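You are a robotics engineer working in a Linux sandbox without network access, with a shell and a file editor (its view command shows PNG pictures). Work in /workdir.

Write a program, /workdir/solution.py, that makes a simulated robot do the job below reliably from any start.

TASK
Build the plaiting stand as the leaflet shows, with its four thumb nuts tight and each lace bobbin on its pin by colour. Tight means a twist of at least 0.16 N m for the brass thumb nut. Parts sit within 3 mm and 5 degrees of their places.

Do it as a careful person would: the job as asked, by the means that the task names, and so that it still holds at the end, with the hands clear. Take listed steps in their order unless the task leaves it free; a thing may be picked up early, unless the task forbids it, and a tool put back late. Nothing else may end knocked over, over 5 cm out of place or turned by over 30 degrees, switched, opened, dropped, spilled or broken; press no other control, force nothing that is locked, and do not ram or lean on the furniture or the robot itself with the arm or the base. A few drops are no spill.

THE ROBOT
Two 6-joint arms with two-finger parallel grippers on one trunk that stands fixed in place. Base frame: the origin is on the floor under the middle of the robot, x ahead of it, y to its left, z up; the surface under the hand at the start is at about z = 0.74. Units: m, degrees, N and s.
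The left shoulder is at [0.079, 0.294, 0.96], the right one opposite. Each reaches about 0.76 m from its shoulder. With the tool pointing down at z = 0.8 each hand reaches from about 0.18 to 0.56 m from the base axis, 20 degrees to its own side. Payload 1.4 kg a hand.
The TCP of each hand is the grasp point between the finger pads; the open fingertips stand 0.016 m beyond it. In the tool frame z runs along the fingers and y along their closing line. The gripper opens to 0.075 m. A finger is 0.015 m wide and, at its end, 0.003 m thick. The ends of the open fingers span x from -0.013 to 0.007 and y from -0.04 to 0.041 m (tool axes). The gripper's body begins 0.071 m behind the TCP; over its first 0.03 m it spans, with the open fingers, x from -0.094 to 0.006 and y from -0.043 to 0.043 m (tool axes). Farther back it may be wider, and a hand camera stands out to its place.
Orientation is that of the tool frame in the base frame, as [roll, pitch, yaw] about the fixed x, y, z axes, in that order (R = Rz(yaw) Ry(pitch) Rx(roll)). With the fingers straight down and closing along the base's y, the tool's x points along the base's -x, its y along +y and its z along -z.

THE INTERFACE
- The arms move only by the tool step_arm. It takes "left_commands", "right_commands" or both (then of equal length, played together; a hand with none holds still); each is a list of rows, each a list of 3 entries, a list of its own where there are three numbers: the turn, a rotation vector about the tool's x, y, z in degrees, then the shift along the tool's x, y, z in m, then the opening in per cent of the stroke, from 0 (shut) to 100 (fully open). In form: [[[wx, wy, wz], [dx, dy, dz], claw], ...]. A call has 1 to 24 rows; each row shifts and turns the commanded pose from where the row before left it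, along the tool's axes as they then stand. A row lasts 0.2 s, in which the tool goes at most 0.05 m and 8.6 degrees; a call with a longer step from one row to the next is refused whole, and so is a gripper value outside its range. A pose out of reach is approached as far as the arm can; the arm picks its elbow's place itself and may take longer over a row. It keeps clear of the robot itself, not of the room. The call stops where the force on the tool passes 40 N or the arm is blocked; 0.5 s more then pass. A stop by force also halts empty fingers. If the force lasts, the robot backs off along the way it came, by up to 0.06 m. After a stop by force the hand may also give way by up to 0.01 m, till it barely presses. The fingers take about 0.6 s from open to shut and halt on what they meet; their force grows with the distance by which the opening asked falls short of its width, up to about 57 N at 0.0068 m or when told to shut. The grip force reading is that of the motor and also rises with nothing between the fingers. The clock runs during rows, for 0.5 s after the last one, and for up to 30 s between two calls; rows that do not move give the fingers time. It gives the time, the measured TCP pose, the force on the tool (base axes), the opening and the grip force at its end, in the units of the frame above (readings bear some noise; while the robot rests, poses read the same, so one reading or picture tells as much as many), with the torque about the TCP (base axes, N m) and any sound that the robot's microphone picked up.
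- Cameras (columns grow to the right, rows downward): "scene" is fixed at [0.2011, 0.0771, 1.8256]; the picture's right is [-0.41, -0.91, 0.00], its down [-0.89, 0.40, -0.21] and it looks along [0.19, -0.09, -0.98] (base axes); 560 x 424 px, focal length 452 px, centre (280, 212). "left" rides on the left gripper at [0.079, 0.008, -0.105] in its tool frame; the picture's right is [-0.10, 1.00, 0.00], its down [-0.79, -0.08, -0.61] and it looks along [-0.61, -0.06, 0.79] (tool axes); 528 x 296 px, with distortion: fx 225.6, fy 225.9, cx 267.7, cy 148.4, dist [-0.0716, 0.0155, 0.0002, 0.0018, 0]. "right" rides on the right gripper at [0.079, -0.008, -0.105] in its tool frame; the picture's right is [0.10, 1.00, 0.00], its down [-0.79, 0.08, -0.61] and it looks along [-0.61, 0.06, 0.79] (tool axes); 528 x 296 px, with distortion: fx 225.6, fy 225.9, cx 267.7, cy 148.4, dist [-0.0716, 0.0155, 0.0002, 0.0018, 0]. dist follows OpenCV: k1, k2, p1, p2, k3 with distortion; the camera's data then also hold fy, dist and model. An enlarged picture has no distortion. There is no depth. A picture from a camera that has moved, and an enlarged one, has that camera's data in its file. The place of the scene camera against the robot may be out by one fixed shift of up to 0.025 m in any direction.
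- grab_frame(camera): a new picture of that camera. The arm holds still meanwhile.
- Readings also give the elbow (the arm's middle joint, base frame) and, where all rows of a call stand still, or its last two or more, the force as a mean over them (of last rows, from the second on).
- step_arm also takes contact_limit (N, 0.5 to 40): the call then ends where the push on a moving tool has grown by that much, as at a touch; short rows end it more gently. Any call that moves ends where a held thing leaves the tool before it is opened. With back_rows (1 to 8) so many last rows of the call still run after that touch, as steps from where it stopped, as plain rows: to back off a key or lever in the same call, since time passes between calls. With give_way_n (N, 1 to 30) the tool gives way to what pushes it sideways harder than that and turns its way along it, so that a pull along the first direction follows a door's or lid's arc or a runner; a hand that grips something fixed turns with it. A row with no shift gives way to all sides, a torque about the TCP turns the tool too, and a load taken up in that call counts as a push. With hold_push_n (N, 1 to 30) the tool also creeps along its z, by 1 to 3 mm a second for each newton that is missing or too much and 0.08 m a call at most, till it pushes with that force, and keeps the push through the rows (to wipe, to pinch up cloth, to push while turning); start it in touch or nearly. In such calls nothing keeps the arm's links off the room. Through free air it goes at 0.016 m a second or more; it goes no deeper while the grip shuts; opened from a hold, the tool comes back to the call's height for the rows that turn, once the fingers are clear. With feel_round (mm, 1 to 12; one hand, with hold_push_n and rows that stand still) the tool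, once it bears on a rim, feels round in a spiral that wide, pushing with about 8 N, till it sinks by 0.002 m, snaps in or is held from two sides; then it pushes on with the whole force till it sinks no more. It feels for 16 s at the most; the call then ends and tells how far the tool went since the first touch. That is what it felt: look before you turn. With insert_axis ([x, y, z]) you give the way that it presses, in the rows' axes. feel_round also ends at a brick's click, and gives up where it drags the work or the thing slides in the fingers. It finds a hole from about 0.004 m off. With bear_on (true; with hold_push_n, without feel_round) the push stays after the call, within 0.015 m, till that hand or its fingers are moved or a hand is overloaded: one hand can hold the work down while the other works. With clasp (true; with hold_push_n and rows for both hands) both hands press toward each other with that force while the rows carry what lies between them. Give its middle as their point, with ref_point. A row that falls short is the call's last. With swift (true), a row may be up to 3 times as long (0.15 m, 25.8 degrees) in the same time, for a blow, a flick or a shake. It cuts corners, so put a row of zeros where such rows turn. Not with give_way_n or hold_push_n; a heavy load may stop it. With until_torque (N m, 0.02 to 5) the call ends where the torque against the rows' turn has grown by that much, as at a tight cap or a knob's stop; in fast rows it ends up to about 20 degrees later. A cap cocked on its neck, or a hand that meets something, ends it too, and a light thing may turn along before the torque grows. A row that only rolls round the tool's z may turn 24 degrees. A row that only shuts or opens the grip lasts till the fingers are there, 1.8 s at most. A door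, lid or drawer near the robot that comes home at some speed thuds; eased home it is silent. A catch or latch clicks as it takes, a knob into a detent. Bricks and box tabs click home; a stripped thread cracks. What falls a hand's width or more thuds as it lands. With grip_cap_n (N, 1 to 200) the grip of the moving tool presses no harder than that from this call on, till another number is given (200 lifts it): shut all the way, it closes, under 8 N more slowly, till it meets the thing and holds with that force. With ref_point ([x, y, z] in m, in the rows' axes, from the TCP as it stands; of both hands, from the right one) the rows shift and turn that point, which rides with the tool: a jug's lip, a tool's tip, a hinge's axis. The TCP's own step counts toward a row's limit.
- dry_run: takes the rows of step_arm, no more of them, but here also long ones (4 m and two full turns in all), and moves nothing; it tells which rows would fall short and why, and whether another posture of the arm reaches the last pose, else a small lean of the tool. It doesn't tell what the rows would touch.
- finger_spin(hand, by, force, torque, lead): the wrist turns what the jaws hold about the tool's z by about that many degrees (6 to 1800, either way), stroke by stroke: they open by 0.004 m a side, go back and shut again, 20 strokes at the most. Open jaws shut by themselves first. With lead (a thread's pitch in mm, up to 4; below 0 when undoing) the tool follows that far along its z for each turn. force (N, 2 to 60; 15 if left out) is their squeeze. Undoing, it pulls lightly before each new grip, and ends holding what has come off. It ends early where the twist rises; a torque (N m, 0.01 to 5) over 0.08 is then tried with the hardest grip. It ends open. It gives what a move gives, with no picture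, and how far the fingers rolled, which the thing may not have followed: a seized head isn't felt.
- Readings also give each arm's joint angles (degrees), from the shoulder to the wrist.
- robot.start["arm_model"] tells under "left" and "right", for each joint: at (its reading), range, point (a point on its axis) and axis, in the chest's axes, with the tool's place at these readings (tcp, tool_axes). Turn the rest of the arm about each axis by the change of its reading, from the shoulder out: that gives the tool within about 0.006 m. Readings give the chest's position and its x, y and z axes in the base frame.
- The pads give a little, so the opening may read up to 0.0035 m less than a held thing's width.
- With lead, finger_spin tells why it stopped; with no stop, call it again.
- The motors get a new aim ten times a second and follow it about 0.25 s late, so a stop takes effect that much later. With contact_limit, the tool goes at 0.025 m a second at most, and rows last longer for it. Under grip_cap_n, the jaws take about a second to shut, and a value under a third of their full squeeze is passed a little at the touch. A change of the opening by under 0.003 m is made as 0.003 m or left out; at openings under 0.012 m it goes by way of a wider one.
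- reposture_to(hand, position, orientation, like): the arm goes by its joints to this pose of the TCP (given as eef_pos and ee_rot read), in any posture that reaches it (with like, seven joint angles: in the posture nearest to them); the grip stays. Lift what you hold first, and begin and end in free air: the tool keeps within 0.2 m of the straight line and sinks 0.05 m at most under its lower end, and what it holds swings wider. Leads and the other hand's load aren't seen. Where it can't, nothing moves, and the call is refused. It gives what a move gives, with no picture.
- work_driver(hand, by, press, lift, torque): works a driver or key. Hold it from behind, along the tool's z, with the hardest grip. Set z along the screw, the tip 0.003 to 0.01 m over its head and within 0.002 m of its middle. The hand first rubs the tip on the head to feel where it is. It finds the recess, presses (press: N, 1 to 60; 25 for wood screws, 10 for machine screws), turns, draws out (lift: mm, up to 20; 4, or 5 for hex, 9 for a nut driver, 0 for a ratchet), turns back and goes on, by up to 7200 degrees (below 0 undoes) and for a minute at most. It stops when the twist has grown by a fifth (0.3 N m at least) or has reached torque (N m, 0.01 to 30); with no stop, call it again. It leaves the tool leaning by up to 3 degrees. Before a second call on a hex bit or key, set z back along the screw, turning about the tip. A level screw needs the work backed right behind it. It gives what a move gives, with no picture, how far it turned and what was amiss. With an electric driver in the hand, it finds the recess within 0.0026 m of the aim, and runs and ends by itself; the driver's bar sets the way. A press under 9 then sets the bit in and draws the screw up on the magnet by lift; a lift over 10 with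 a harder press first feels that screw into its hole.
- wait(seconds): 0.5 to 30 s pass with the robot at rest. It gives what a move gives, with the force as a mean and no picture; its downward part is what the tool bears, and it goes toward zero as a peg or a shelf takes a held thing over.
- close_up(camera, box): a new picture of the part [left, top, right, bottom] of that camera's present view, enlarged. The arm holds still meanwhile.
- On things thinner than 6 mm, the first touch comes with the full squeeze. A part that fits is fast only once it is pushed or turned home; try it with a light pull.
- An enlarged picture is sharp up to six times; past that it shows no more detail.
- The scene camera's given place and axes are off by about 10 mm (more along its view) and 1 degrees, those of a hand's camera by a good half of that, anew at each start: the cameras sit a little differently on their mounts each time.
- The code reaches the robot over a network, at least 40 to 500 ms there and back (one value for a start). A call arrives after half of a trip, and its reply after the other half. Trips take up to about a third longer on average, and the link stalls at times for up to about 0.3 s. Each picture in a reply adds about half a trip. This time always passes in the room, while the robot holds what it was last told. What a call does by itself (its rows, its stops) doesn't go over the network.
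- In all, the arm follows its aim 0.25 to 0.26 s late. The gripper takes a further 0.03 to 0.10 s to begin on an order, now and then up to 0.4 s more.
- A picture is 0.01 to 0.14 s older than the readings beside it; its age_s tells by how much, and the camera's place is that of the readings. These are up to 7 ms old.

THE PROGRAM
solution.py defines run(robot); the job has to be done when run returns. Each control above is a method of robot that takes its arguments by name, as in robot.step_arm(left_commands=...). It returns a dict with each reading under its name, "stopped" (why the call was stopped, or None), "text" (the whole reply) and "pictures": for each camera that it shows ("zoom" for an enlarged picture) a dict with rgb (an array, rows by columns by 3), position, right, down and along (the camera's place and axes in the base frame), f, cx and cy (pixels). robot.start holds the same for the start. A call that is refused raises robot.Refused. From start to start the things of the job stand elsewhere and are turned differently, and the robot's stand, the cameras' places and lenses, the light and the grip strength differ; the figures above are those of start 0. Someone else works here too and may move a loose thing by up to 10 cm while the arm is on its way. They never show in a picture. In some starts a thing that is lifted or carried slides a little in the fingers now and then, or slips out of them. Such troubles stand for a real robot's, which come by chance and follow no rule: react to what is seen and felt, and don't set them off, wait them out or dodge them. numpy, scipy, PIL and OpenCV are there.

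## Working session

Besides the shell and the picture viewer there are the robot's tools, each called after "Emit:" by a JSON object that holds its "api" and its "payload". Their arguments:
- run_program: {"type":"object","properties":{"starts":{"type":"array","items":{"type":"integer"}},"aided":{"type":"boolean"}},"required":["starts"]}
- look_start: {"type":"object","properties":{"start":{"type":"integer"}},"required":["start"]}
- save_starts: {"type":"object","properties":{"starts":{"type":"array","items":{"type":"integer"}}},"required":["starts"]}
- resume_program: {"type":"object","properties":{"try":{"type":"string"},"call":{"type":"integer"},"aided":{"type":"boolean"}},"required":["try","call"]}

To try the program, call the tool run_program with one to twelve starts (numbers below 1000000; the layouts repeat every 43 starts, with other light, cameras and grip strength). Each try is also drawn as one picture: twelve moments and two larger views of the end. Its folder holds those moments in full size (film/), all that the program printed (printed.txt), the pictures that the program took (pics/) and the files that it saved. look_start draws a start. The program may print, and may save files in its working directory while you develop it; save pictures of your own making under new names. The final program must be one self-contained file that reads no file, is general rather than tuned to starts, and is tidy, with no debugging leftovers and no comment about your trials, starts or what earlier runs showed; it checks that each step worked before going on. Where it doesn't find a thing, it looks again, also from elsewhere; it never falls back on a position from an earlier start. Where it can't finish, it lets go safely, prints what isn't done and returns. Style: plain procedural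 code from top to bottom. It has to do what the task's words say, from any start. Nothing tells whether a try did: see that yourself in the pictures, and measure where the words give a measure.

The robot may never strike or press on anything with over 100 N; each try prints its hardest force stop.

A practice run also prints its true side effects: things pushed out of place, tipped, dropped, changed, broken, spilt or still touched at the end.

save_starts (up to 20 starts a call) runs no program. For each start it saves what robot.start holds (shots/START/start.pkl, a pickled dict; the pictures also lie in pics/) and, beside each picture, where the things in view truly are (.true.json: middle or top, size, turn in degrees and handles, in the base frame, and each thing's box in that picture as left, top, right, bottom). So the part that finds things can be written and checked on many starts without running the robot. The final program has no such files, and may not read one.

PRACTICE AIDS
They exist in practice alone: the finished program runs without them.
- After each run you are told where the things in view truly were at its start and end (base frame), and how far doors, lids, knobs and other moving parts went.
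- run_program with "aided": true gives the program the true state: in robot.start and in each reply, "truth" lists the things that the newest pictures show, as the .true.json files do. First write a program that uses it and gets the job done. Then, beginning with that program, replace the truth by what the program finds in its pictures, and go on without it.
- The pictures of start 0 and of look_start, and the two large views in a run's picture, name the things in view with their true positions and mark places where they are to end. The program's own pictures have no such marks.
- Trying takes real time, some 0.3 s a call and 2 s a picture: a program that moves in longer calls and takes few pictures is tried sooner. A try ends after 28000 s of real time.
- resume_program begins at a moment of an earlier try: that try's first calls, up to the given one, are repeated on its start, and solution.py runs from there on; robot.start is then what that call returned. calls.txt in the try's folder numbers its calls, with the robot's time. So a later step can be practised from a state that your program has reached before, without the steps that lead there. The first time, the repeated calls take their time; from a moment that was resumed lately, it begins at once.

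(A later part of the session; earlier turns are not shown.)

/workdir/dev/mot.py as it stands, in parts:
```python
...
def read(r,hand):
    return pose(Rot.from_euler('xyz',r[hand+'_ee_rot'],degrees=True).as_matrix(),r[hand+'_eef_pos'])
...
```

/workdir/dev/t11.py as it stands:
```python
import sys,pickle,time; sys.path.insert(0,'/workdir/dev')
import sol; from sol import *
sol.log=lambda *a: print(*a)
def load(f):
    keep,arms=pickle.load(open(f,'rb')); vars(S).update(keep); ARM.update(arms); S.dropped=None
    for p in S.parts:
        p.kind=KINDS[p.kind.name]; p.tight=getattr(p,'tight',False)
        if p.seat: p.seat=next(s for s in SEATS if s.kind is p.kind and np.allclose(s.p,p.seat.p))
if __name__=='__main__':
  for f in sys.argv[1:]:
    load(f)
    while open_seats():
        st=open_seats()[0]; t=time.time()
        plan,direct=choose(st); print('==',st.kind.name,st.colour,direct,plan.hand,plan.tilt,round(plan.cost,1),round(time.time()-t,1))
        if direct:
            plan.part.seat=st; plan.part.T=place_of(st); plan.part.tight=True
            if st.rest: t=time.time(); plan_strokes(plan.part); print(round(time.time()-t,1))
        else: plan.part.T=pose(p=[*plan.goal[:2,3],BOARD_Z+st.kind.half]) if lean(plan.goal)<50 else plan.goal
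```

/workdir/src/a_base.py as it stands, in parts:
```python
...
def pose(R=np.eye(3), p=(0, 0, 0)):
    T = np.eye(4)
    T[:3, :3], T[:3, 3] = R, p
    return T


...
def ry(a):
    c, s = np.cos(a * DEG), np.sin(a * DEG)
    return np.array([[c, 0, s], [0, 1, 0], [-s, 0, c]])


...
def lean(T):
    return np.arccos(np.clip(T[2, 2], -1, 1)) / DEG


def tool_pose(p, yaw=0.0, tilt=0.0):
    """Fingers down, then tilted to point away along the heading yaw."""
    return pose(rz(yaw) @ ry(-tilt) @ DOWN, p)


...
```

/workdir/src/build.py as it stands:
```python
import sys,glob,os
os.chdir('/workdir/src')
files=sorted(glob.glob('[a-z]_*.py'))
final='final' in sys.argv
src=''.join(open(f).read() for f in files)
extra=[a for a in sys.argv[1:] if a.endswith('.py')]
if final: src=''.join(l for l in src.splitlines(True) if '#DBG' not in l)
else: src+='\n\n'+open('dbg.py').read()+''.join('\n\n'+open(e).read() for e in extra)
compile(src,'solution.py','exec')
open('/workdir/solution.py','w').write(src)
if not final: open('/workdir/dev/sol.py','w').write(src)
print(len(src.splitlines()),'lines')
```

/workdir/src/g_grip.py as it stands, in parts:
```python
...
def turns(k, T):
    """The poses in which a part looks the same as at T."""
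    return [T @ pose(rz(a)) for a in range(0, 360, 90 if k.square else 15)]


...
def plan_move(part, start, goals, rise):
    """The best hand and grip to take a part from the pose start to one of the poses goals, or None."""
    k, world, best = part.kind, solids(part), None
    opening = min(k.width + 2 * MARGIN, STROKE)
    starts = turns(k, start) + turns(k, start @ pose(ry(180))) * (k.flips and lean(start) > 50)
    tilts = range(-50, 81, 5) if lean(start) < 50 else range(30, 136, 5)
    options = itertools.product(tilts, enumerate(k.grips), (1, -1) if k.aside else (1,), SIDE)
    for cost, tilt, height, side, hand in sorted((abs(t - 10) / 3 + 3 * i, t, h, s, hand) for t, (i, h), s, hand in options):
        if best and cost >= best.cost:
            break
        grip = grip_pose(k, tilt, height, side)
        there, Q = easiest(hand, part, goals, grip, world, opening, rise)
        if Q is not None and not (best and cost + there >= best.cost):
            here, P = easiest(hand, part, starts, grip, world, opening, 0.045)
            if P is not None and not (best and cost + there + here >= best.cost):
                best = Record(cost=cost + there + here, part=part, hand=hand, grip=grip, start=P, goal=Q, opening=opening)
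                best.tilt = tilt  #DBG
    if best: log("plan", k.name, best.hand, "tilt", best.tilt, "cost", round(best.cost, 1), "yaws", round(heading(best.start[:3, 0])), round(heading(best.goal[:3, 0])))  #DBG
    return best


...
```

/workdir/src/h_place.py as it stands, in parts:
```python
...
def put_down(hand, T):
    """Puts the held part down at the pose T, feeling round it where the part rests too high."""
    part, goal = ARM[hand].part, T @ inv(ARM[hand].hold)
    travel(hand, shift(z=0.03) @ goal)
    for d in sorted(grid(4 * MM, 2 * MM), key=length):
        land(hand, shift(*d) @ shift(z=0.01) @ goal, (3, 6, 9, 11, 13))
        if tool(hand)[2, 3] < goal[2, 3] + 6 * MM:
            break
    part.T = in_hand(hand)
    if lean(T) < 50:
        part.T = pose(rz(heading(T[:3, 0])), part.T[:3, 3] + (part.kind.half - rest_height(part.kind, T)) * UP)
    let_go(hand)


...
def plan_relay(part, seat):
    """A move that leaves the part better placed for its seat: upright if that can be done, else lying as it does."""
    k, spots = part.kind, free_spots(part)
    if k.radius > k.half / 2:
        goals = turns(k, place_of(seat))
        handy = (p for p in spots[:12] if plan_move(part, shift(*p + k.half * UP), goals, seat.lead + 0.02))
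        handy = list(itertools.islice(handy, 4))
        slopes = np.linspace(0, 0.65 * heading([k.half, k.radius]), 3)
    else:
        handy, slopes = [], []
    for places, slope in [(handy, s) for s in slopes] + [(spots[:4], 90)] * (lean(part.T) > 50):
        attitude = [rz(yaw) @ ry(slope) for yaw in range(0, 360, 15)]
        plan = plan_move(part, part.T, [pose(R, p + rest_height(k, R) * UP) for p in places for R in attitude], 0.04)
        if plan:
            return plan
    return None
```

```bash
cd /workdir/src; python3 - <<'E'
def sub(f,a,b):
    s=open(f).read(); assert s.count(a)==1,(f,a,s.count(a)); open(f,'w').write(s.replace(a,b))
sub('g_grip.py','''    starts = turns(k, start) + turns(k, start @ pose(ry(180))) * (k.flips and lean(start) > 50)
    tilts = range(-50, 81, 5) if lean(start) < 50 else range(30, 136, 5)
''','''    starts = turns(k, start) + turns(k, start @ pose(ry(180))) * (k.flips and is_lying(start))
    tilts = range(30, 136, 5) if is_lying(start) else range(-50, 81, 5)
''')
sub('a_base.py','''def tool_pose(''','''def is_lying(T):
    return bool(lean(T) > 50)


def tool_pose(''')
sub('h_place.py','    if lean(T) < 50:\n','    if not is_lying(T):\n')
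sub('h_place.py','* (lean(part.T) > 50):','* is_lying(part.T):')
E
python3 build.py; cd ..; python3 dev/t11.py runs/025_start17/ck/265_set_top.pkl runs/018_start7/ck/68_survey.pkl | grep -v '^plan'
```

```text
1824 lines
== nut None True left 20 4.2 0.8
strokes left 20 27 -93
0.4
== nut None True left 15 2.4 0.8
strokes left 15 34 -86
0.2
== nut None True left 10 2.0 0.7
strokes left 15 22 -98
0.3
== nut None True left 5 5.0 0.3
strokes left 15 30 -90
0.3
== guide None True left 10 18.4 5.3
== bobbin teal True left 25 9.3 1.3
== bobbin black True right 25 6.7 9.2
== bobbin teal True right 45 14.2 1.4
== bobbin black True right 40 20.5 10.5
== bobbin orange True left 25 7.8 2.7
== bobbin red True right 15 3.8 1.6
== bobbin orange True left 35 11.2 1.8
== bobbin red True right 25 7.0 1.5
== weight None True left 25 7.3 0.7
== weight None True left 25 6.3 0.1
== leg None True right 35 19.2 3.5
== leg None True right 50 25.4 4.0
== leg None True right 30 18.8 3.3
== leg None True right 35 21.4 2.0
== top None True left 30 11.7 0.4
== nut None True right 40 10.7 1.0
strokes left 50 13 -77
1.1
== nut None True left 35 9.8 0.4
strokes left 35 14 -66
1.2
== nut None True left 30 7.2 0.4
strokes right 35 93 -27
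0.7
== nut None True left 25 6.2 0.1
strokes left 25 31 -89
0.4
== guide None True left 35 20.8 2.2
== bobbin teal True right 50 15.9 1.2
== bobbin teal True left 45 15.0 0.7
== bobbin black True right 35 12.3 2.7
== bobbin orange True left 50 17.6 3.0
== bobbin black True right 50 17.0 4.2
== bobbin red True right 25 6.6 0.9
== bobbin orange True right 45 15.3 2.1
== bobbin red True right 30 10.6 1.2
```

Emit:
{"api": "resume_program", "payload": {"try": "025_start17", "call": 265}}

```text
start 17: the program ran to its end; ended at 1967 s after 579 calls; force stops 0; side effects: none; picture: runs/034_start17/film.png
truly, at the start (base frame, m): plaiting stand foot middle [0.445, 0.065, 0.784], turned -90.0 degrees; brass counterweight middle [0.259, -0.048, 0.76], turned 125.0 degrees; brass counterweight middle [0.322, -0.097, 0.76], turned -17.0 degrees; stand leg middle [0.53, -0.08, 0.823], turned -90.0 degrees; stand leg middle [0.53, -0.132, 0.823], turned -90.0 degrees; stand leg middle [0.53, -0.184, 0.823], turned -90.0 degrees; stand leg middle [0.53, -0.236, 0.823], turned -90.0 degrees; round stand top middle [0.47, 0.295, 0.784], turned -90.0 degrees; white lace guide middle [0.3, 0.12, 0.764], turned -90.0 degrees; red lace bobbin middle [0.375, -0.127, 0.771], turned -90.0 degrees; red lace bobbin middle [0.445, -0.184, 0.771], turned -90.0 degrees; black lace bobbin middle [0.454, -0.054, 0.771], turned 41.0 degrees; black lace bobbin middle [0.395, -0.335, 0.757], turned 179.0 degrees; teal lace bobbin middle [0.449, -0.288, 0.771], turned 92.0 degrees; teal lace bobbin middle [0.375, -0.07, 0.771], turned -90.0 degrees; orange lace bobbin middle [0.351, -0.173, 0.771], turned 96.0 degrees
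truly, at the end (base frame, m): plaiting stand foot middle [0.445, 0.065, 0.784], turned -90.0 degrees; brass counterweight middle [0.444, 0.065, 0.803], turned 169.0 degrees; brass counterweight middle [0.444, 0.066, 0.791], turned 12.0 degrees; stand leg middle [0.411, 0.1, 0.839], turned -2.0 degrees; stand leg middle [0.41, 0.032, 0.839], turned -3.0 degrees; stand leg middle [0.479, 0.099, 0.839], turned -93.0 degrees; stand leg middle [0.478, 0.031, 0.839], turned -93.0 degrees; round stand top middle [0.445, 0.066, 0.901], turned -90.0 degrees; white lace guide middle [0.445, 0.066, 0.897], turned 14.0 degrees; red lace bobbin middle [0.375, -0.127, 0.771], turned -90.0 degrees; red lace bobbin middle [0.445, -0.184, 0.771], turned -90.0 degrees; black lace bobbin middle [0.417, 0.0, 0.916], turned -5.0 degrees; black lace bobbin middle [0.472, 0.0, 0.916], turned -137.0 degrees; teal lace bobbin middle [0.511, 0.094, 0.916], turned 106.0 degrees; teal lace bobbin middle [0.511, 0.038, 0.916], turned -75.0 degrees; orange lace bobbin middle [0.351, -0.173, 0.771], turned 96.0 degrees
Stopped: a bobbin could not be fitted
```

```bash
cd /workdir; cat runs/034_start17/printed.txt | tail; grep -v '^   \[\|settle' runs/034_start17/log.txt | cut -c1-170 | head -150
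```

```text
Stopped: a bobbin could not be fitted
restored /workdir/runs/025_start17/ck/265_set_top.pkl [array([ 0.3,  0. , -0.1]), array([-0.1, -0.1,  0.2])]
plan nut right tilt 30 cost 7.2 yaws 75 44
plan nut left tilt 20 cost 4.2 yaws 0 -31
plan nut left tilt 20 cost 4.4 yaws 15 -31
plan nut left tilt 20 cost 4.7 yaws -30 -31
inspect nut 0.78 [-1.1 -2.2 -0.2  0.   0.   0. ]
   at grip [ 0.2  0.5 -0.2 -0.2  0.   0.2]
   closed 0.0197 55.3 [ 0.4 -0.2 -0.  -0.1 -0.2 -0. ]
   stand 3.0 0.69 0.56 [ 0.48 -1.51  1.12 -0.01 -0.05  0.03]
   hold 0.85 0.73 [-0.03 -0.05  0.01 -0.02  0.03  0.01]
== checkpoint hover_nut: call 278 t=466.9
   attempt 0 [-0.8 -0.4 -3.8] offset [0. 0. 0.] drift [ 0.8 -0.5 -2.6  0.2  0.6 -0.3] [1.9, -1.8, 4.2] 470.2
   stand 1.0 0.69 0.54 [-0.5   0.18 -0.28 -0.01 -0.01 -0.05]
   hold 0.85 0.73 [ 0.02 -0.    0.03 -0.01  0.03  0.  ]
      seen [-0.2 -0.6 -3.6]
      thread -0.2 0.8
   stand 2.0 0.66 0.6 [ 0.29 -0.82 -0.64  0.01  0.01 -0.09]
   in place? nut 0.68 0.99 [-0.1 -0.2  1.   0.  -0.1 -0. ]
== checkpoint placed_nut: call 286 t=477.1
strokes left 20 27 -93
   stand 3.0 0.62 0.7 [ 0.56 -0.84  0.59  0.04  0.01  0.01]
   stroke -93 [ 0.1 -0.1 -0.6] [-2.6, 0.7, 0.3] 0.0 0.0187 491.4
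   stand 3.0 0.63 0.66 [-1.12 -0.7  -0.21  0.02 -0.03 -0.54]
   stroke -93 [-1.2  0.4 -0.2] [-2.0, 1.4, -0.7] 0.01 0.0198 501.9
   stroke -93 [-0.2  1.4 -0.6] [-4.7, 1.4, 0.3] 0.05 0.0186 511.2
   stroke -93 [-0.2  0.5  0.7] [-1.3, 1.4, 0.4] 0.06 0.0195 520.8
   stroke -93 [-0.5  1.5  0.1] [-2.5, 1.4, -0.1] 0.07 0.0197 530.1
   stand 3.0 0.67 0.67 [ 0.39 -0.92  0.03 -0.01  0.02  0.06]
   stroke -93 [-0.5  0.2 -0.1] [-4.1, 2.3, 0.8] 0.04 0.0185 541.0
   stroke -93 [-0.9  1.3  0. ] [-2.5, 1.3, 0.2] 0.01 0.0195 550.4
   stroke -93 [-0.2  0.8 -1.1] [-4.8, 1.3, -1.9] 0.04 0.0196 560.5
   stroke -93 [-2.  1.  0.] [-3.5, 2.1, -0.5] 0.04 0.0184 569.9
   stand 3.0 0.71 0.66 [-0.22  0.19  0.01 -0.02  0.02  0.46]
   stroke -93 [-1.6  0.8 -0.3] [-2.4, 1.6, -0.4] 0.07 0.0196 579.6
   stroke -93 [-0.5  1.5  0.3] [-2.8, 1.6, 0.2] 0.01 0.0195 588.9
   stroke -93 [ 0.8  0.4 -0.5] [-1.4, 0.1, 0.7] 0.05 0.0184 598.2
   stroke -93 [ 0.   0.6 -1.5] [-2.5, 1.0, 1.0] 0.07 0.0196 607.5
   stand 3.0 0.68 0.66 [ 0.32 -0.2   0.19 -0.02 -0.    0.45]
   stroke -93 [-0.6  0.6 -0.7] [-5.1, 1.5, 0.2] 0.06 0.0195 617.4
   stroke -93 [-0.8  0.8  0.1] [-0.2, -0.5, 0.6] 0.04 0.0184 626.9
   stroke -93 [ 0.4  1.1 -0.9] [-1.5, 0.8, 0.5] 0.03 0.0196 636.2
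   stroke -93 [ 0.4  0.9 -0.7] [-0.5, 0.4, 0.1] 0.06 0.0195 645.6
   stand 3.0 0.69 0.66 [ 0.28  0.94 -0.16 -0.03 -0.    0.52]
   stroke -93 [2.2 0.3 0.3] [1.7, -0.3, -0.2] 0.08 0.0184 655.5
   stop: left stopped in row 5 (left hand): the torque grew by the amount asked; the commanded pose is now the measured one
   stroke 10 [ 1.6  0.7 -0.7] [-0.7, 0.3, -0.6] -0.04 0.0196 662.5
      step 7 0.13 0.0196
      step 4 0.15 0.0196
      step 1 0.25 0.0196
      step -2 0.28 0.0196
      step -5 0.29 0.0196
   stand 2.0 0.67 0.61 [ 0.65  1.12 -0.5   0.    0.    0.08]
   in place? nut 0.67 0.93 [-0.  -0.4 -0.2  0.  -0.   0. ]
== checkpoint set_nut: call 345 t=673.4
plan nut left tilt 15 cost 8.7 yaws -75 -30
plan nut left tilt 15 cost 2.4 yaws 15 -30
plan nut left tilt 15 cost 2.6 yaws -30 -30
inspect nut 0.74 [-1.2 -1.7 -0.1 -0.   0.   0. ]
   at grip [ 0.9  0.8  1.   0.  -0.3  0.4]
   closed 0.0184 54.9 [-0.9 -0.6 -0.2 -0.   0.1  0. ]
   stand 3.0 0.67 0.65 [-1.05 -0.23  0.18  0.01 -0.03 -0.14]
   hold 0.8 0.65 [-0.07 -0.06 -0.09 -0.02  0.04  0.01]
== checkpoint hover_nut: call 361 t=703.6
   attempt 0 [-0.1  0.  -3.7] offset [0. 0. 0.] drift [-0.8 -0.1 -6.8  0.2  0.7 -0.2] [1.9, -0.7, 2.1] 706.9
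   stand 1.0 0.66 0.64 [-0.18  0.68 -0.16 -0.01 -0.01 -0.03]
   hold 0.75 0.65 [ 0.05 -0.03 -0.05 -0.01  0.04  0.  ]
      seen [ 0.  -0.7 -3.5]
      thread -0.0 0.8
   stand 2.0 0.68 0.73 [ 0.32 -0.1  -0.44  0.01  0.04 -0.06]
   in place? nut 0.7 0.99 [-0.  -0.3  1.1  0.   0.  -0. ]
== checkpoint placed_nut: call 369 t=714.1
strokes left 15 34 -86
   stand 3.0 0.63 0.66 [-0.25 -0.86  0.13  0.03 -0.01 -0.14]
   stroke -86 [ 0.1  1.1 -2.5] [-1.8, 1.7, -0.1] 0.05 0.0198 727.8
   stand 3.0 0.61 0.62 [-0.44  0.01  0.   -0.01  0.01 -0.34]
   stroke -86 [-0.8  1.  -1.8] [-0.8, 0.3, -0.2] 0.05 0.0187 738.4
   stroke -86 [-0.6  1.4 -1.9] [0.5, -0.7, 1.5] 0.01 0.0195 749.5
   stroke -86 [0.8 1.3 0.8] [-1.8, 0.7, 1.2] 0.04 0.0196 758.8
   stroke -86 [ 0.1  1.9 -0.4] [-2.4, 0.0, -0.1] 0.03 0.0186 768.2
   stand 3.0 0.61 0.62 [-0.01 -0.06  0.2  -0.02 -0.01 -0.08]
   stroke -86 [-0.3  1.8  0.7] [-4.2, 0.9, -0.2] 0.1 0.0196 777.9
   stroke -86 [ 1.3  1.9 -0.6] [-3.9, 0.7, -0.8] 0.03 0.0196 787.3
   stroke -86 [0.4 1.4 0.3] [-2.8, 1.4, -0.3] 0.06 0.0185 797.5
   stroke -86 [ 1.4  1.4 -0.6] [-3.9, 1.5, -0.8] 0.05 0.0196 806.8
   stand 3.0 0.57 0.61 [ 0.07  0.05  0.12  0.01  0.   -0.17]
   stroke -86 [ 1.   1.4 -0.2] [-2.5, 0.8, 0.3] 0.05 0.0195 816.5
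   stroke -86 [ 0.8  0.9 -0.3] [-2.7, 0.8, 0.8] 0.04 0.0184 825.8
   stroke -86 [0.4 1.5 0.1] [-2.5, 0.9, -0.5] 0.04 0.0196 835.1
   stroke -86 [ 1.   1.7 -0.6] [-0.1, 0.5, 0.4] 0.03 0.0194 844.9
   stand 3.0 0.59 0.61 [-0.18 -0.   -0.08 -0.02 -0.02  0.06]
   stroke -86 [ 0.8  1.4 -0.6] [-3.9, 2.3, -0.6] 0.02 0.0184 854.7
   stroke -86 [ 0.5  1.1 -2.1] [-4.7, 1.6, 0.1] 0.05 0.0196 865.8
   stroke -86 [ 0.9  1.7 -0.7] [-1.7, 0.7, 0.3] 0.03 0.0194 875.2
   stroke -86 [0.8 1.  1.2] [-1.8, 0.7, 1.8] 0.03 0.0184 884.9
   stand 3.0 0.62 0.62 [ 0.55  0.08 -0.25  0.01  0.03 -0.13]
   stroke -86 [0.  1.3 0. ] [-1.6, 0.0, 0.2] 0.02 0.0196 895.8
   stop: left stopped in row 7 (left hand): the torque grew by the amount asked; the commanded pose is now the measured one
   stroke 2 [ 2.2  0.9 -0.4] [-0.8, 0.8, -2.0] -0.07 0.0183 903.6
      step -1 0.14 0.0183
      step -4 0.22 0.0183
      step -7 0.29 0.0183
      step -10 0.31 0.0184
   stand 2.0 0.67 0.72 [ 0.89  1.41 -0.14 -0.03  0.    0.02]
   in place? nut 0.64 0.97 [-0.1 -0.5 -0.1  0.1 -0.  -0. ]
== checkpoint set_nut: call 431 t=913.2
plan nut left tilt 10 cost 5.3 yaws -75 -46
plan nut left tilt 10 cost 2.0 yaws -45 -46
inspect nut 0.75 [ 2.1  0.1  0.1 -0.  -0.   0. ]
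   at grip [-0.7 -0.5  0.6 -0.1  0.2  0.4]
   closed 0.0197 54.8 [ 0.4  0.3 -0.7  0.  -0.1 -0.2]
   stand 3.0 0.63 0.69 [-0.13  0.13  0.9   0.03 -0.03  0.08]
   hold 0.79 0.73 [ 0.41 -0.05  0.23 -0.01  0.02  0.  ]
== checkpoint hover_nut: call 445 t=941.4
   attempt 0 [-0.3  0.2 -3.7] offset [0. 0. 0.] drift [-0.8  0.2 -2.4  0.2  0.4  0.1] [1.7, -0.4, 3.4] 944.6
   stand 1.0 0.66 0.65 [ 0.02  0.67 -0.05 -0.01 -0.   -0.07]
   hold 0.78 0.73 [ 0.03 -0.01 -0.03 -0.01  0.04  0.  ]
      seen [-0.3 -0.5 -3.6]
      thread -0.2 0.7
   stand 2.0 0.61 0.78 [ 0.51 -0.23 -0.48  0.01  0.02  0.06]
   in place? nut 0.71 0.99 [-0.2 -0.3  1.   0.1 -0.   0. ]
== checkpoint placed_nut: call 453 t=951.8
strokes left 15 22 -98
   stand 3.0 0.66 0.75 [-0.48 -1.19  0.22  0.04  0.02 -0.1 ]
   stroke -98 [ 1.8 -0.7  2.2] [0.5, 0.3, 1.2] 0.06 0.0185 965.5
   stand 3.0 0.69 0.69 [-0.64 -0.12 -0.22 -0.02  0.02 -0.06]
   stroke -98 [ 0.7 -0.1  0.9] [-2.4, 2.2, -0.2] 0.01 0.0196 975.6
   stroke -98 [ 2.2 -0.4 -0.4] [-4.1, 2.8, 0.7] 0.07 0.0196 985.2
   stroke -98 [0.6 0.6 0.2] [-2.2, 1.4, 0.2] 0.03 0.0186 994.6
   stroke -98 [ 0.8  0.7 -0.2] [-4.1, 2.5, -0.7] 0.03 0.0197 1004.1
   stand 3.0 0.65 0.69 [-0.01 -0.03 -0.05 -0.02  0.   -0.01]
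   stroke -98 [1.6 1.5 1.6] [0.0, 0.3, 0.5] 0.01 0.0195 1013.9
   stroke -98 [ 1.6 -0.   0. ] [-1.5, 0.8, 0.0] 0.06 0.0186 1023.4
   stroke -98 [ 1.9  1.1 -0.1] [-1.4, 1.1, 0.3] 0.06 0.0196 1032.7
   stroke -98 [0.1 0.9 0.3] [-2.6, 1.4, 0.7] 0.07 0.0194 1042.1
   stand 3.0 0.65 0.69 [-0.17  0.08  0.01  0.01 -0.    0.03]
   stroke -98 [ 1.   0.4 -0.2] [-1.1, 1.1, -0.1] 0.01 0.0185 1051.8
   stroke -98 [0.3 1.1 0.2] [-2.5, 1.3, 0.5] 0.04 0.0196 1061.2
   stroke -98 [ 1.5  0.8 -0.4] [-3.3, 2.2, -1.2] 0.05 0.0194 1070.5
   stroke -98 [0.8 1.1 0.1] [-1.8, 0.4, 0.7] 0.01 0.0185 1079.8
   stand 3.0 0.68 0.69 [ 0.07  0.03  0.25  0.    0.01 -0.07]
   stroke -98 [1.  1.3 0.4] [-1.9, 1.2, 0.6] 0.02 0.0197 1089.6
   stroke -98 [1.2 1.4 0.2] [-1.6, 1.7, -0.4] 0.05 0.0193 1098.9
   stroke -98 [0.2 0.6 0.2] [-2.2, 1.9, -0.5] 0.08 0.0184 1108.2
   stroke -98 [1.4 0.3 0.5] [-0.2, 1.1, 0.7] 0.06 0.0196 1117.9
   stand 3.0 0.72 0.69 [-0.02 -0.18 -0.05  0.01 -0.    0.1 ]
   stroke -98 [-0.1  0.6 -0.1] [-1.7, 1.9, 0.2] 0.03 0.0192 1128.0
   stop: left stopped in row 5 (left hand): the torque grew by the amount asked; the commanded pose is now the measured one
   stroke 7 [0.1 0.  0.2] [0.2, 0.3, -0.7] 0.02 0.0184 1135.0
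      step 4 0.13 0.0184
      step 1 0.24 0.0184
```

```bash
cd /workdir; sed -n '/plan guide/,$p' runs/034_start17/log.txt | grep -v '^   \[\|settle'  | cut -c1-170 | head -150; ls -la --time-style=full-iso runs/034_start17/ck | awk '{print $7,$9}' | cut -c1-8,19- | sort
```

```text
plan guide left tilt 10 cost 18.2 yaws -105 -1
inspect guide 0.83 [ 1.9 -1.1  0.2 -0.   0.   0. ]
   at grip [-0.1  0.8 -0.1  0.2 -0.2  0.2]
   closed 0.0549 54.6 [-0.4  0.1 -0.3  0.1  0.2 -0. ]
   stand 3.0 0.69 0.67 [ 0.23 -0.65  1.73  0.02 -0.06  0.07]
   hold 0.83 0.83 [ 0.04 -0.09 -0.   -0.   -0.09  0.  ]
== checkpoint hover_guide: call 604 t=1419.3
   attempt 0 [ -1.1  -0.1 -10. ] offset [0. 0. 0.] drift [-0.3  1.2 -2.9 -0.2  0.5  0.2] [1.1, -0.1, -0.3] 1422.6
   sink [-0.7 -0.7  1.1] [2.9, -1.0, 1.8]
   stand 2.0 0.65 0.87 [ 0.04 -0.01 -1.29 -0.01  0.04 -0.04]
   in place? guide 0.77 0.74 [ 0.  -0.2  1.  -0.  -0.1 -0. ]
== checkpoint set_guide: call 611 t=1430.2
plan bobbin right tilt 35 cost 11.3 yaws 0 44
plan bobbin left tilt 25 cost 9.4 yaws -45 -31
inspect bobbin 0.59 [-0.5  0.8  0.2 -0.  -0.  -0. ]
   at grip [-1.  -0.   0.3 -0.   0.2  0.1]
   closed 0.0246 55.7 [-0.1 -0.4  0.   0.  -0.1  0. ]
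   stand 3.0 0.59 0.47 [ 1.05 -1.03  0.89  0.   -0.04 -0.03]
   hold 0.46 0.8 [-0.46 -0.02 -0.52 -0.04  0.11  0.02]
== checkpoint hover_bobbin: call 623 t=1454.1
   attempt 0 [ 0.8 -0.2 -9.4] offset [0. 0. 0.] drift [-1.7  0.5 -3.8  0.3  0.8 -0.1] [3.2, -1.4, 1.1] 1457.4
   sink [ 1.8 -0.1 -0.7] [4.8, -2.2, 0.5]
   stand 2.0 0.61 0.45 [ 0.45  0.41 -0.92 -0.01  0.04  0.1 ]
   in place? bobbin 0.73 0.87 [ 0.3  0.5  0.3 -0.2  0.1 -0. ]
== checkpoint set_bobbin: call 630 t=1465.5
plan bobbin right tilt 25 cost 6.8 yaws 0 44
plan bobbin right tilt 40 cost 21.2 yaws 90 44
inspect bobbin 0.84 [ 0.2  6.3 -1.9 -0.2  0.2  0. ]
plan bobbin right tilt 25 cost 6.6 yaws 0 44
plan bobbin right tilt 40 cost 21.2 yaws 90 44
inspect bobbin 0.71 [-0.9 -0.3  1.5  0.2 -0.2  0. ]
   at grip [ 0.   0.2 -0.2  0.   0.1  0.2]
   closed 0.024 54.6 [ 0.8  0.3 -0.1 -0.1 -0.3  0.1]
   stand 3.0 0.66 0.73 [-1.14  2.83 -0.26 -0.07 -0.01 -0.09]
   hold 0.43 0.79 [ 0.3   0.02  0.42 -0.   -0.06  0.  ]
== checkpoint hover_bobbin: call 647 t=1507.8
   attempt 0 [1.6 0.4 1.3] offset [0. 0. 0.] drift [ 1.   0.4  0.4 -0.4  0.   0. ] [-0.7, 1.4, 3.2] 1511.0
   stand 1.0 0.56 0.72 [-0.22 -0.23 -0.22  0.   -0.01  0.04]
   hold 0.58 0.8 [ 0.87 -0.02  0.87 -0.01  0.01  0.  ]
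      seen [1.5 0.3 0.4]
   attempt 1 [-1.8 -1.1 -9.9] offset [-0.3 -0.3 -0. ] drift [ 1.5  0.4  0.4 -0.4  0.   0. ] [0.5, 2.3, -0.6] 1515.2
   sink [-1.8 -1.   1. ] [2.4, 1.6, 3.1]
   stand 2.0 0.7 0.92 [ 0.41 -0.02 -0.01  0.08  0.03  0.  ]
   in place? bobbin 0.79 0.9 [-0.   0.1 -0.1 -0.1  0.1  0. ]
== checkpoint set_bobbin: call 657 t=1523.3
plan bobbin right tilt 45 cost 14.2 yaws 0 44
inspect bobbin 0.76 [-0.2  1.9 -2.9 -0.1 -0.  -0. ]
   at grip [ 0.4 -0.  -0.2  0.  -0.2 -0. ]
   closed 0.0249 54.7 [-0.2  0.2 -0.1 -0.1  0.1 -0.1]
   stand 3.0 0.58 0.48 [-1.97  2.23  0.43  0.04 -0.03 -0.29]
   hold 0.54 0.82 [-0.05  0.03 -0.15 -0.01  0.07  0.01]
== checkpoint hover_bobbin: call 671 t=1553.8
   attempt 0 [ 1.7  0.5 -0.2] offset [0. 0. 0.] drift [ 0.2 -0.4 -2.9 -0.5  0.3  0.2] [1.0, 0.1, 0.6] 1557.1
   stand 1.0 0.53 0.54 [-0.7   0.32 -0.38  0.01 -0.01 -0.11]
   hold 0.53 0.82 [ 0.01  0.01 -0.05 -0.01  0.06  0.01]
      seen [2.3 0.3 0.2]
   attempt 1 [-0.1 -0.1 -2.8] offset [-0.3 -0.3 -0. ] drift [ 0.8 -0.3 -2.9 -0.5  0.3  0.2] [0.1, -0.7, -0.2] 1561.4
   stand 1.0 0.59 0.57 [ 0.03  0.   -0.15  0.01  0.01 -0.03]
   hold 0.56 0.82 [ 0.03  0.01 -0.02 -0.    0.04  0.  ]
      seen [-0.1 -0.1 -2.6]
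   attempt 2 [3.1 3.7 0.3] offset [0.6 0.9 0. ] drift [ 0.8 -0.4 -2.9 -0.5  0.3  0.2] [-1.4, -2.9, 1.4] 1565.7
   stand 1.0 0.59 0.52 [-0.2   0.15 -0.16  0.    0.    0.01]
   hold 0.57 0.82 [-0.   -0.   -0.   -0.    0.03  0.  ]
      seen [3.3 3.5 0.4]
   attempt 3 [ 0.2 -0.  -1.6] offset [-0.9 -1.2 -0. ] drift [ 1.5  0.5 -2.9 -0.5  0.3  0.2] [1.2, 0.6, 0.8] 1570.0
   stand 1.0 0.58 0.56 [ 0.57 -0.46  0.02  0.01  0.02 -0.03]
   hold 0.56 0.82 [ 0.02 -0.01 -0.01 -0.    0.03  0.  ]
      seen [-0.5  0.5 -1.6]
   attempt 4 [-0.7  0.7 -2.5] offset [0.9 0.9 0. ] drift [ 1.8  0.8 -2.9 -0.5  0.3  0.2] [-0.4, 0.5, -0.2] 1574.4
   stand 1.0 0.58 0.57 [-0.17  0.4  -0.03 -0.   -0.    0.01]
   hold 0.55 0.82 [ 0.01  0.   -0.01 -0.    0.02  0.  ]
      seen [-0.5  0.2 -2.5]
   attempt 5 [1.9 2.3 0.4] offset [1.2 1.5 0. ] drift [ 1.   0.6 -2.9 -0.5  0.3  0.2] [0.1, 0.0, 0.8] 1578.7
   stand 1.0 0.6 0.52 [ 0.12 -0.25 -0.05  0.01  0.01  0.  ]
   hold 0.56 0.82 [ 0.02  0.01 -0.01 -0.    0.01  0.  ]
      seen [1.7 2.6 0.5]
   attempt 6 [ 0.9  0.2 -0.9] offset [0.9 0.9 0. ] drift [ 1.2  0.8 -2.9 -0.5  0.3  0.2] [0.0, 0.0, 1.0] 1582.8
   stand 1.0 0.56 0.56 [ 0.53 -0.17  0.01  0.01  0.01 -0.  ]
   hold 0.55 0.82 [ 0.01 -0.   -0.01  0.    0.01 -0.  ]
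      seen [ 0.4  0.3 -0.9]
   attempt 7 [3.2 2.9 0.5] offset [0.9 1.2 0. ] drift [ 1.1  0.5 -2.9 -0.5  0.3  0.2] [-0.9, 0.6, 0.5] 1587.0
   stand 1.0 0.59 0.52 [-0.5   0.32 -0.14  0.   -0.01  0.01]
   hold 0.55 0.82 [ 0.02  0.01 -0.01  0.    0.01 -0.  ]
      seen [3.7 2.5 0.6]
   attempt 8 [-0.5 -0.4 -1.8] offset [-0.9 -1.2 -0. ] drift [ 1.7  1.  -2.9 -0.5  0.3  0.2] [0.7, 0.6, 1.4] 1591.3
   stand 1.0 0.59 0.57 [ 0.14 -0.18  0.09  0.01  0.    0.02]
   hold 0.56 0.82 [ 0.   -0.01 -0.01  0.    0.01 -0.  ]
      seen [-0.6 -0.2 -1.8]
   attempt 9 [ 0.  -0.6 -4.4] offset [0.9 1.2 0. ] drift [ 1.8  1.2 -2.9 -0.5  0.3  0.2] [-1.2, -1.6, -0.2] 1595.5
   stand 1.0 0.6 0.57 [ 0.19 -0.51  0.    0.02  0.01 -0.04]
   hold 0.53 0.82 [-0.01 -0.   -0.01  0.   -0.02 -0.  ]
      seen [-0.2 -0.  -4.4]
   attempt 10 [6.4 4.7 0.5] offset [1.2 1.5 0. ] drift [ 1.4  0.4 -2.9 -0.5  0.3  0.2] [-1.9, -2.6, 1.1] 1600.2
   stand 1.0 0.58 0.5 [-0.75  0.83 -0.12 -0.01 -0.01  0.04]
   hold 0.54 0.82 [ 0.01  0.01  0.01 -0.   -0.    0.  ]
      seen [7.2 3.8 0.6]
   attempt 11 [ 0.5  0.4 -0.9] offset [1.2 1.2 0. ] drift [ 3.1  1.4 -2.9 -0.5  0.3  0.2] [-0.7, -1.4, 0.0] 1604.5
   stand 1.0 0.57 0.56 [ 0.5   0.11  0.39 -0.01  0.    0.1 ]
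   hold 0.55 0.82 [ 0.01 -0.   -0.01  0.   -0.   -0.  ]
      seen [ 0.1  0.1 -1.3]
   attempt 12 [3.7 2.2 0.4] offset [1.2 1.5 0. ] drift [ 2.8  1.  -2.9 -0.5  0.3  0.2] [1.3, 0.8, 1.6] 1608.7
   stand 1.0 0.58 0.52 [-0.25 -0.2  -0.17  0.02  0.   -0.06]
   hold 0.55 0.82 [ 0.   -0.01 -0.    0.   -0.01 -0.  ]
      seen [3.9 2.5 0.5]
   attempt 13 [1.9 2.1 0.3] offset [1.2 1.5 0. ] drift [ 3.5  1.1 -2.9 -0.5  0.3  0.2] [-0.9, 1.1, 1.3] 1613.1
   stand 1.0 0.58 0.53 [-0.16  0.19 -0.12 -0.    0.   -0.  ]
   hold 0.56 0.82 [ 0.02 -0.   -0.01  0.   -0.01 -0.  ]
      seen [2.1 1.9 0.4]
   attempt 14 [-0.4 -0.5 -2.8] offset [-1.2 -1.5 -0. ] drift [ 3.6  1.2 -2.9 -0.5  0.3  0.2] [-1.1, -1.2, 1.4] 1617.3
   stand 1.0 0.61 0.57 [ 0.23 -0.38 -0.1   0.02  0.01 -0.05]
   hold 0.56 0.82 [-0.01 -0.02 -0.01 -0.   -0.01  0.  ]
      seen [-0.7 -0.1 -2.7]
   attempt 15 [0.5 0.8 0.1] offset [0.9 1.5 0. ] drift [ 3.7  1.4 -2.9 -0.5  0.3  0.2] [0.5, 0.4, 1.4] 1621.5
   stand 1.0 0.58 0.55 [ 0.01  0.32  0.16 -0.01 -0.    0.08]
   hold 0.54 0.82 [ 0.01  0.01 -0.02  0.   -0.   -0.  ]
      seen [ 0.5  0.3 -0.1]
   stand 3.0 0.57 0.49 [ 0.71  0.29  1.46 -0.06 -0.02 -0.27]
   hold 0.51 0.82 [-0.    0.01  0.06  0.02  0.06 -0.02]
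== checkpoint hover_bobbin: call 725 t=1631.6
   attempt 0 [3.6 3.2 0.4] offset [0. 0. 0.] drift [ 0.9 -0.4 -8.6 -0.9  0.9  0.2] [1.0, 2.2, 1.9] 1634.8
   stand 1.0 0.48 0.49 [-0.11  0.46 -0.15  0.    0.01  0.  ]
   hold 0.54 0.82 [ 0.02  0.   -0.    0.01  0.03 -0.01]
      seen [3.7 2.7 0.6]
   attempt 1 [-0.6 -0.8 -3.8] offset [-0.6 -0.3 -0. ] drift [ 2.1  0.7 -8.6 -0.9  0.9  0.2] [1.1, 1.0, 0.0] 1639.0
   stand 1.0 0.54 0.53 [-0.13 -0.18 -0.09  0.01 -0.   -0.08]
   hold 0.54 0.82 [-0.02  0.    0.03  0.01  0.03 -0.01]
      seen [-0.5 -0.5 -3.7]
   attempt 2 [1.8 3.4 0.6] offset [0.9 0.3 0. ] drift [ 1.9  0.4 -8.6 -0.9  0.9  0.2] [2.4, 3.1, 2.0] 1643.2
   stand 1.0 0.53 0.49 [-0.12  0.28 -0.04  0.    0.   -0.01]
   hold 0.53 0.82 [-0.    0.   -0.01  0.01  0.03 -0.01]
      seen [2.  3.1 0.6]
   attempt 3 [-0.4 -1.1 -6.4] offset [0.3 0.3 0. ] drift [ 2.1  1.5 -8.6 -0.9  0.9  0.2] [2.6, 4.0, 0.6] 1647.3
   sink [-0.4 -0.9  5. ] [2.3, 2.3, 0.2]
   sink [-0.6 -0.4  2.7] [2.8, 2.0, -0.3]
   sink [-0.5  0.   1.3] [1.9, 2.1, 0.3]
   stand 2.0 0.68 0.4 [-0.34  0.1  -0.51 -0.05 -0.02 -0.08]
   in place? bobbin 0.79 0.85 [-0.   0.1  0.3  0.1 -0.1  0. ]
== checkpoint set_bobbin: call 743 t=1656.3
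plan bobbin right tilt 40 cost 20.5 yaws 90 43
inspect bobbin 0.65 [ 0.3 -0.8 -0.2 -0.  -0.  -0. ]
   at grip [ 0.6  0.3  1.6  0.1 -0.3 -0. ]
   closed 0.0249 55.3 [-0.1  0.1 -0.2  0.1 -0.1 -0.1]
   stand 3.0 0.63 0.73 [ 2.83 -4.21 -1.04  0.1   0.08  0.28]
   hold 0.52 0.83 [ 0.89 -0.    0.74 -0.02 -0.05  0.02]
== checkpoint hover_bobbin: call 763 t=1700.3
   attempt 0 [4.9 4.6 0.5] offset [0. 0. 0.] drift [-0.8 -1.4  0.   0.2  0.3  0.4] [0.0, -0.9, 4.7] 1703.6
   stand 1.0 0.43 0.69 [-0.24  0.05 -0.03 -0.   -0.01  0.  ]
   stand 4.0 0.63 0.69 [-1.77  0.35 -0.14 -0.11 -0.14  0.34]
   hold 0.53 0.83 [ 0.08 -0.06  0.15 -0.04  0.04  0.03]
      seen [6.6 4.2 0.5]
 
05:30:44 278_hover_nut.pkl
05:31:09 286_placed_nut.pkl
05:43:54 345_set_nut.pkl
05:44:47 361_hover_nut.pkl
05:45:15 369_placed_nut.pkl
05:58:05 431_set_nut.pkl
05:58:57 445_hover_nut.pkl
05:59:24 453_placed_nut.pkl
06:11:07 510_set_nut.pkl
06:11:55 523_hover_nut.pkl
06:12:23 531_placed_nut.pkl
06:23:57 590_set_nut.pkl
06:25:07 604_hover_guide.pkl
06:25:34 611_set_guide.pkl
06:26:17 623_hover_bobbin.pkl
06:26:47 630_set_bobbin.pkl
06:28:02 647_hover_bobbin.pkl
06:28:54 657_set_bobbin.pkl
06:29:46 671_hover_bobbin.pkl
06:34:05 725_hover_bobbin.pkl
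06:35:21 743_set_bobbin.pkl
06:36:40 763_hover_bobbin.pkl
06:37:36 .
06:37:36 774_set_bobbin.pkl
06:45:29 ..
```

```bash
cd /workdir; sed -n '/checkpoint hover_bobbin: call 763/,$p' runs/034_start17/log.txt | grep -v 'settle'  | cut -c1-170 | head -90
```

```text
== checkpoint hover_bobbin: call 763 t=1700.3
   attempt 0 [4.9 4.6 0.5] offset [0. 0. 0.] drift [-0.8 -1.4  0.   0.2  0.3  0.4] [0.0, -0.9, 4.7] 1703.6
   stand 1.0 0.43 0.69 [-0.24  0.05 -0.03 -0.   -0.01  0.  ]
   [127_stand t=1703.6]
   stand 4.0 0.63 0.69 [-1.77  0.35 -0.14 -0.11 -0.14  0.34]
   [128_stand t=1703.6]
   hold 0.53 0.83 [ 0.08 -0.06  0.15 -0.04  0.04  0.03]
   [129_hold t=1703.6]
      seen [6.6 4.2 0.5]
   attempt 1 [-1.7 -3.3 -6.7] offset [-0.3 -0.3 -0. ] drift [0.8 0.3 0.  0.2 0.3 0.4] [-0.5, -0.4, 1.5] 1708.0
   sink [-2.4 -3.5  3. ] [-0.3, -0.6, -0.3]
   sink [-2.  -2.9  0.6] [1.3, 1.1, 1.7]
   stand 2.0 0.65 0.97 [ 1.04 -0.55  0.98  0.01  0.1   0.07]
   [130_stand t=1715.2]
   in place? bobbin 0.8 0.91 [ 0.1 -0.1  0.   0.2 -0.  -0. ]
   [131_placed t=1715.2]
== checkpoint set_bobbin: call 774 t=1717.0
plan bobbin left tilt 35 cost 11.8 yaws -45 -31
plan bobbin left tilt 25 cost 7.8 yaws -60 -31
inspect bobbin 0.45 [ 1.5 -1.3 -0.   0.  -0.  -0. ]
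   [132_inspect_bobbin t=1731.5]
   seen bobbin 0.56 1.0 [ 341. -178.  771.] 0 [127.  75.  41.] 1
   [133_search t=1731.5]
   seen bobbin 0.67 1.0 [ 339. -175.  771.] 0 [128.  76.  45.] 1
   [134_search t=1749.1]
plan bobbin left tilt 35 cost 11.7 yaws -45 -31
plan bobbin left tilt 25 cost 7.8 yaws -60 -31
inspect bobbin 0.48 [ 1.4 -2.2  0.2  0.  -0.  -0. ]
   [135_inspect_bobbin t=1763.0]
   seen bobbin 0.62 1.0 [ 340. -177.  771.] 0 [129.  76.  40.] 1
   seen bobbin 0.76 0.8 [ 501. -223.  769.] 25 [124. 117.  86.] 1
   [136_search t=1763.0]
   seen bobbin 0.67 1.0 [ 339. -175.  771.] 0 [139.  81.  48.] 1
   [137_search t=1780.9]
plan bobbin left tilt 35 cost 11.7 yaws -45 -31
plan bobbin left tilt 25 cost 7.8 yaws -60 -31
inspect bobbin 0.45 [ 2.4 -1.8  0.2  0.  -0.   0. ]
   [138_inspect_bobbin t=1795.5]
   seen bobbin 0.56 1.0 [ 341. -177.  771.] 0 [110.  65.  35.] 1
   seen bobbin 0.73 0.7 [ 497. -227.  771.] 23 [123. 117.  86.] 1
   [139_search t=1795.5]
   seen bobbin 0.66 1.0 [ 339. -175.  771.] 0 [146.  86.  51.] 1
   [140_search t=1813.6]
plan bobbin left tilt 35 cost 11.7 yaws -45 -31
plan bobbin left tilt 25 cost 7.8 yaws -60 -31
inspect bobbin 0.46 [ 2.4 -1.5  0.1 -0.  -0.  -0. ]
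   [141_inspect_bobbin t=1827.5]
   seen bobbin 0.61 1.0 [ 342. -176.  771.] 0 [116.  67.  35.] 1
   seen bobbin 0.76 0.68 [ 501. -219.  770.] 24 [117. 110.  82.] 1
   [142_search t=1827.5]
   seen bobbin 0.66 1.0 [ 339. -175.  771.] 0 [144.  84.  49.] 1
   [143_search t=1845.4]
plan bobbin left tilt 35 cost 11.7 yaws -45 -31
plan bobbin left tilt 25 cost 7.8 yaws -60 -31
inspect bobbin 0.48 [ 2.1 -1.8  0.2  0.  -0.   0. ]
   [144_inspect_bobbin t=1859.2]
   seen bobbin 0.61 1.0 [ 341. -177.  771.] 0 [127.  74.  39.] 1
   seen bobbin 0.74 0.76 [ 500. -220.  771.] 25 [126. 117.  87.] 1
   [145_search t=1859.2]
   seen bobbin 0.67 1.0 [ 339. -175.  771.] 0 [142.  84.  51.] 1
   [146_search t=1877.3]
plan bobbin left tilt 35 cost 11.7 yaws -45 -31
plan bobbin left tilt 25 cost 7.8 yaws -60 -31
inspect bobbin 0.45 [ 1.3 -2.3  0.1  0.  -0.   0. ]
   [147_inspect_bobbin t=1891.2]
   seen bobbin 0.57 1.0 [ 341. -177.  771.] 0 [111.  65.  34.] 1
   seen bobbin 0.75 0.7 [ 501. -219.  770.] 25 [113. 105.  77.] 1
   [148_search t=1891.2]
   seen bobbin 0.63 1.0 [ 340. -175.  771.] 0 [141.  82.  49.] 1
   [149_search t=1908.3]
plan bobbin left tilt 35 cost 11.7 yaws -45 -31
plan bobbin left tilt 25 cost 7.8 yaws -60 -31
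inspect bobbin 0.44 [ 0.8 -2.5  0.2  0.   0.   0. ]
   [150_inspect_bobbin t=1921.8]
   seen bobbin 0.59 1.0 [ 341. -178.  771.] 0 [126.  73.  40.] 1
   [151_search t=1921.8]
   seen bobbin 0.65 1.0 [ 339. -175.  771.] 0 [134.  78.  47.] 1
   [152_search t=1939.3]
plan bobbin left tilt 35 cost 11.7 yaws -45 -31
plan bobbin left tilt 25 cost 7.8 yaws -60 -31
inspect bobbin 0.46 [ 2.5 -1.9  0.2  0.  -0.  -0. ]
   [153_inspect_bobbin t=1952.7]
   seen bobbin 0.57 1.0 [ 341. -177.  771.] 0 [118.  68.  36.] 1
   seen bobbin 0.76 0.77 [ 501. -223.  770.] 25 [118. 111.  82.] 1
   [154_search t=1952.7]
```

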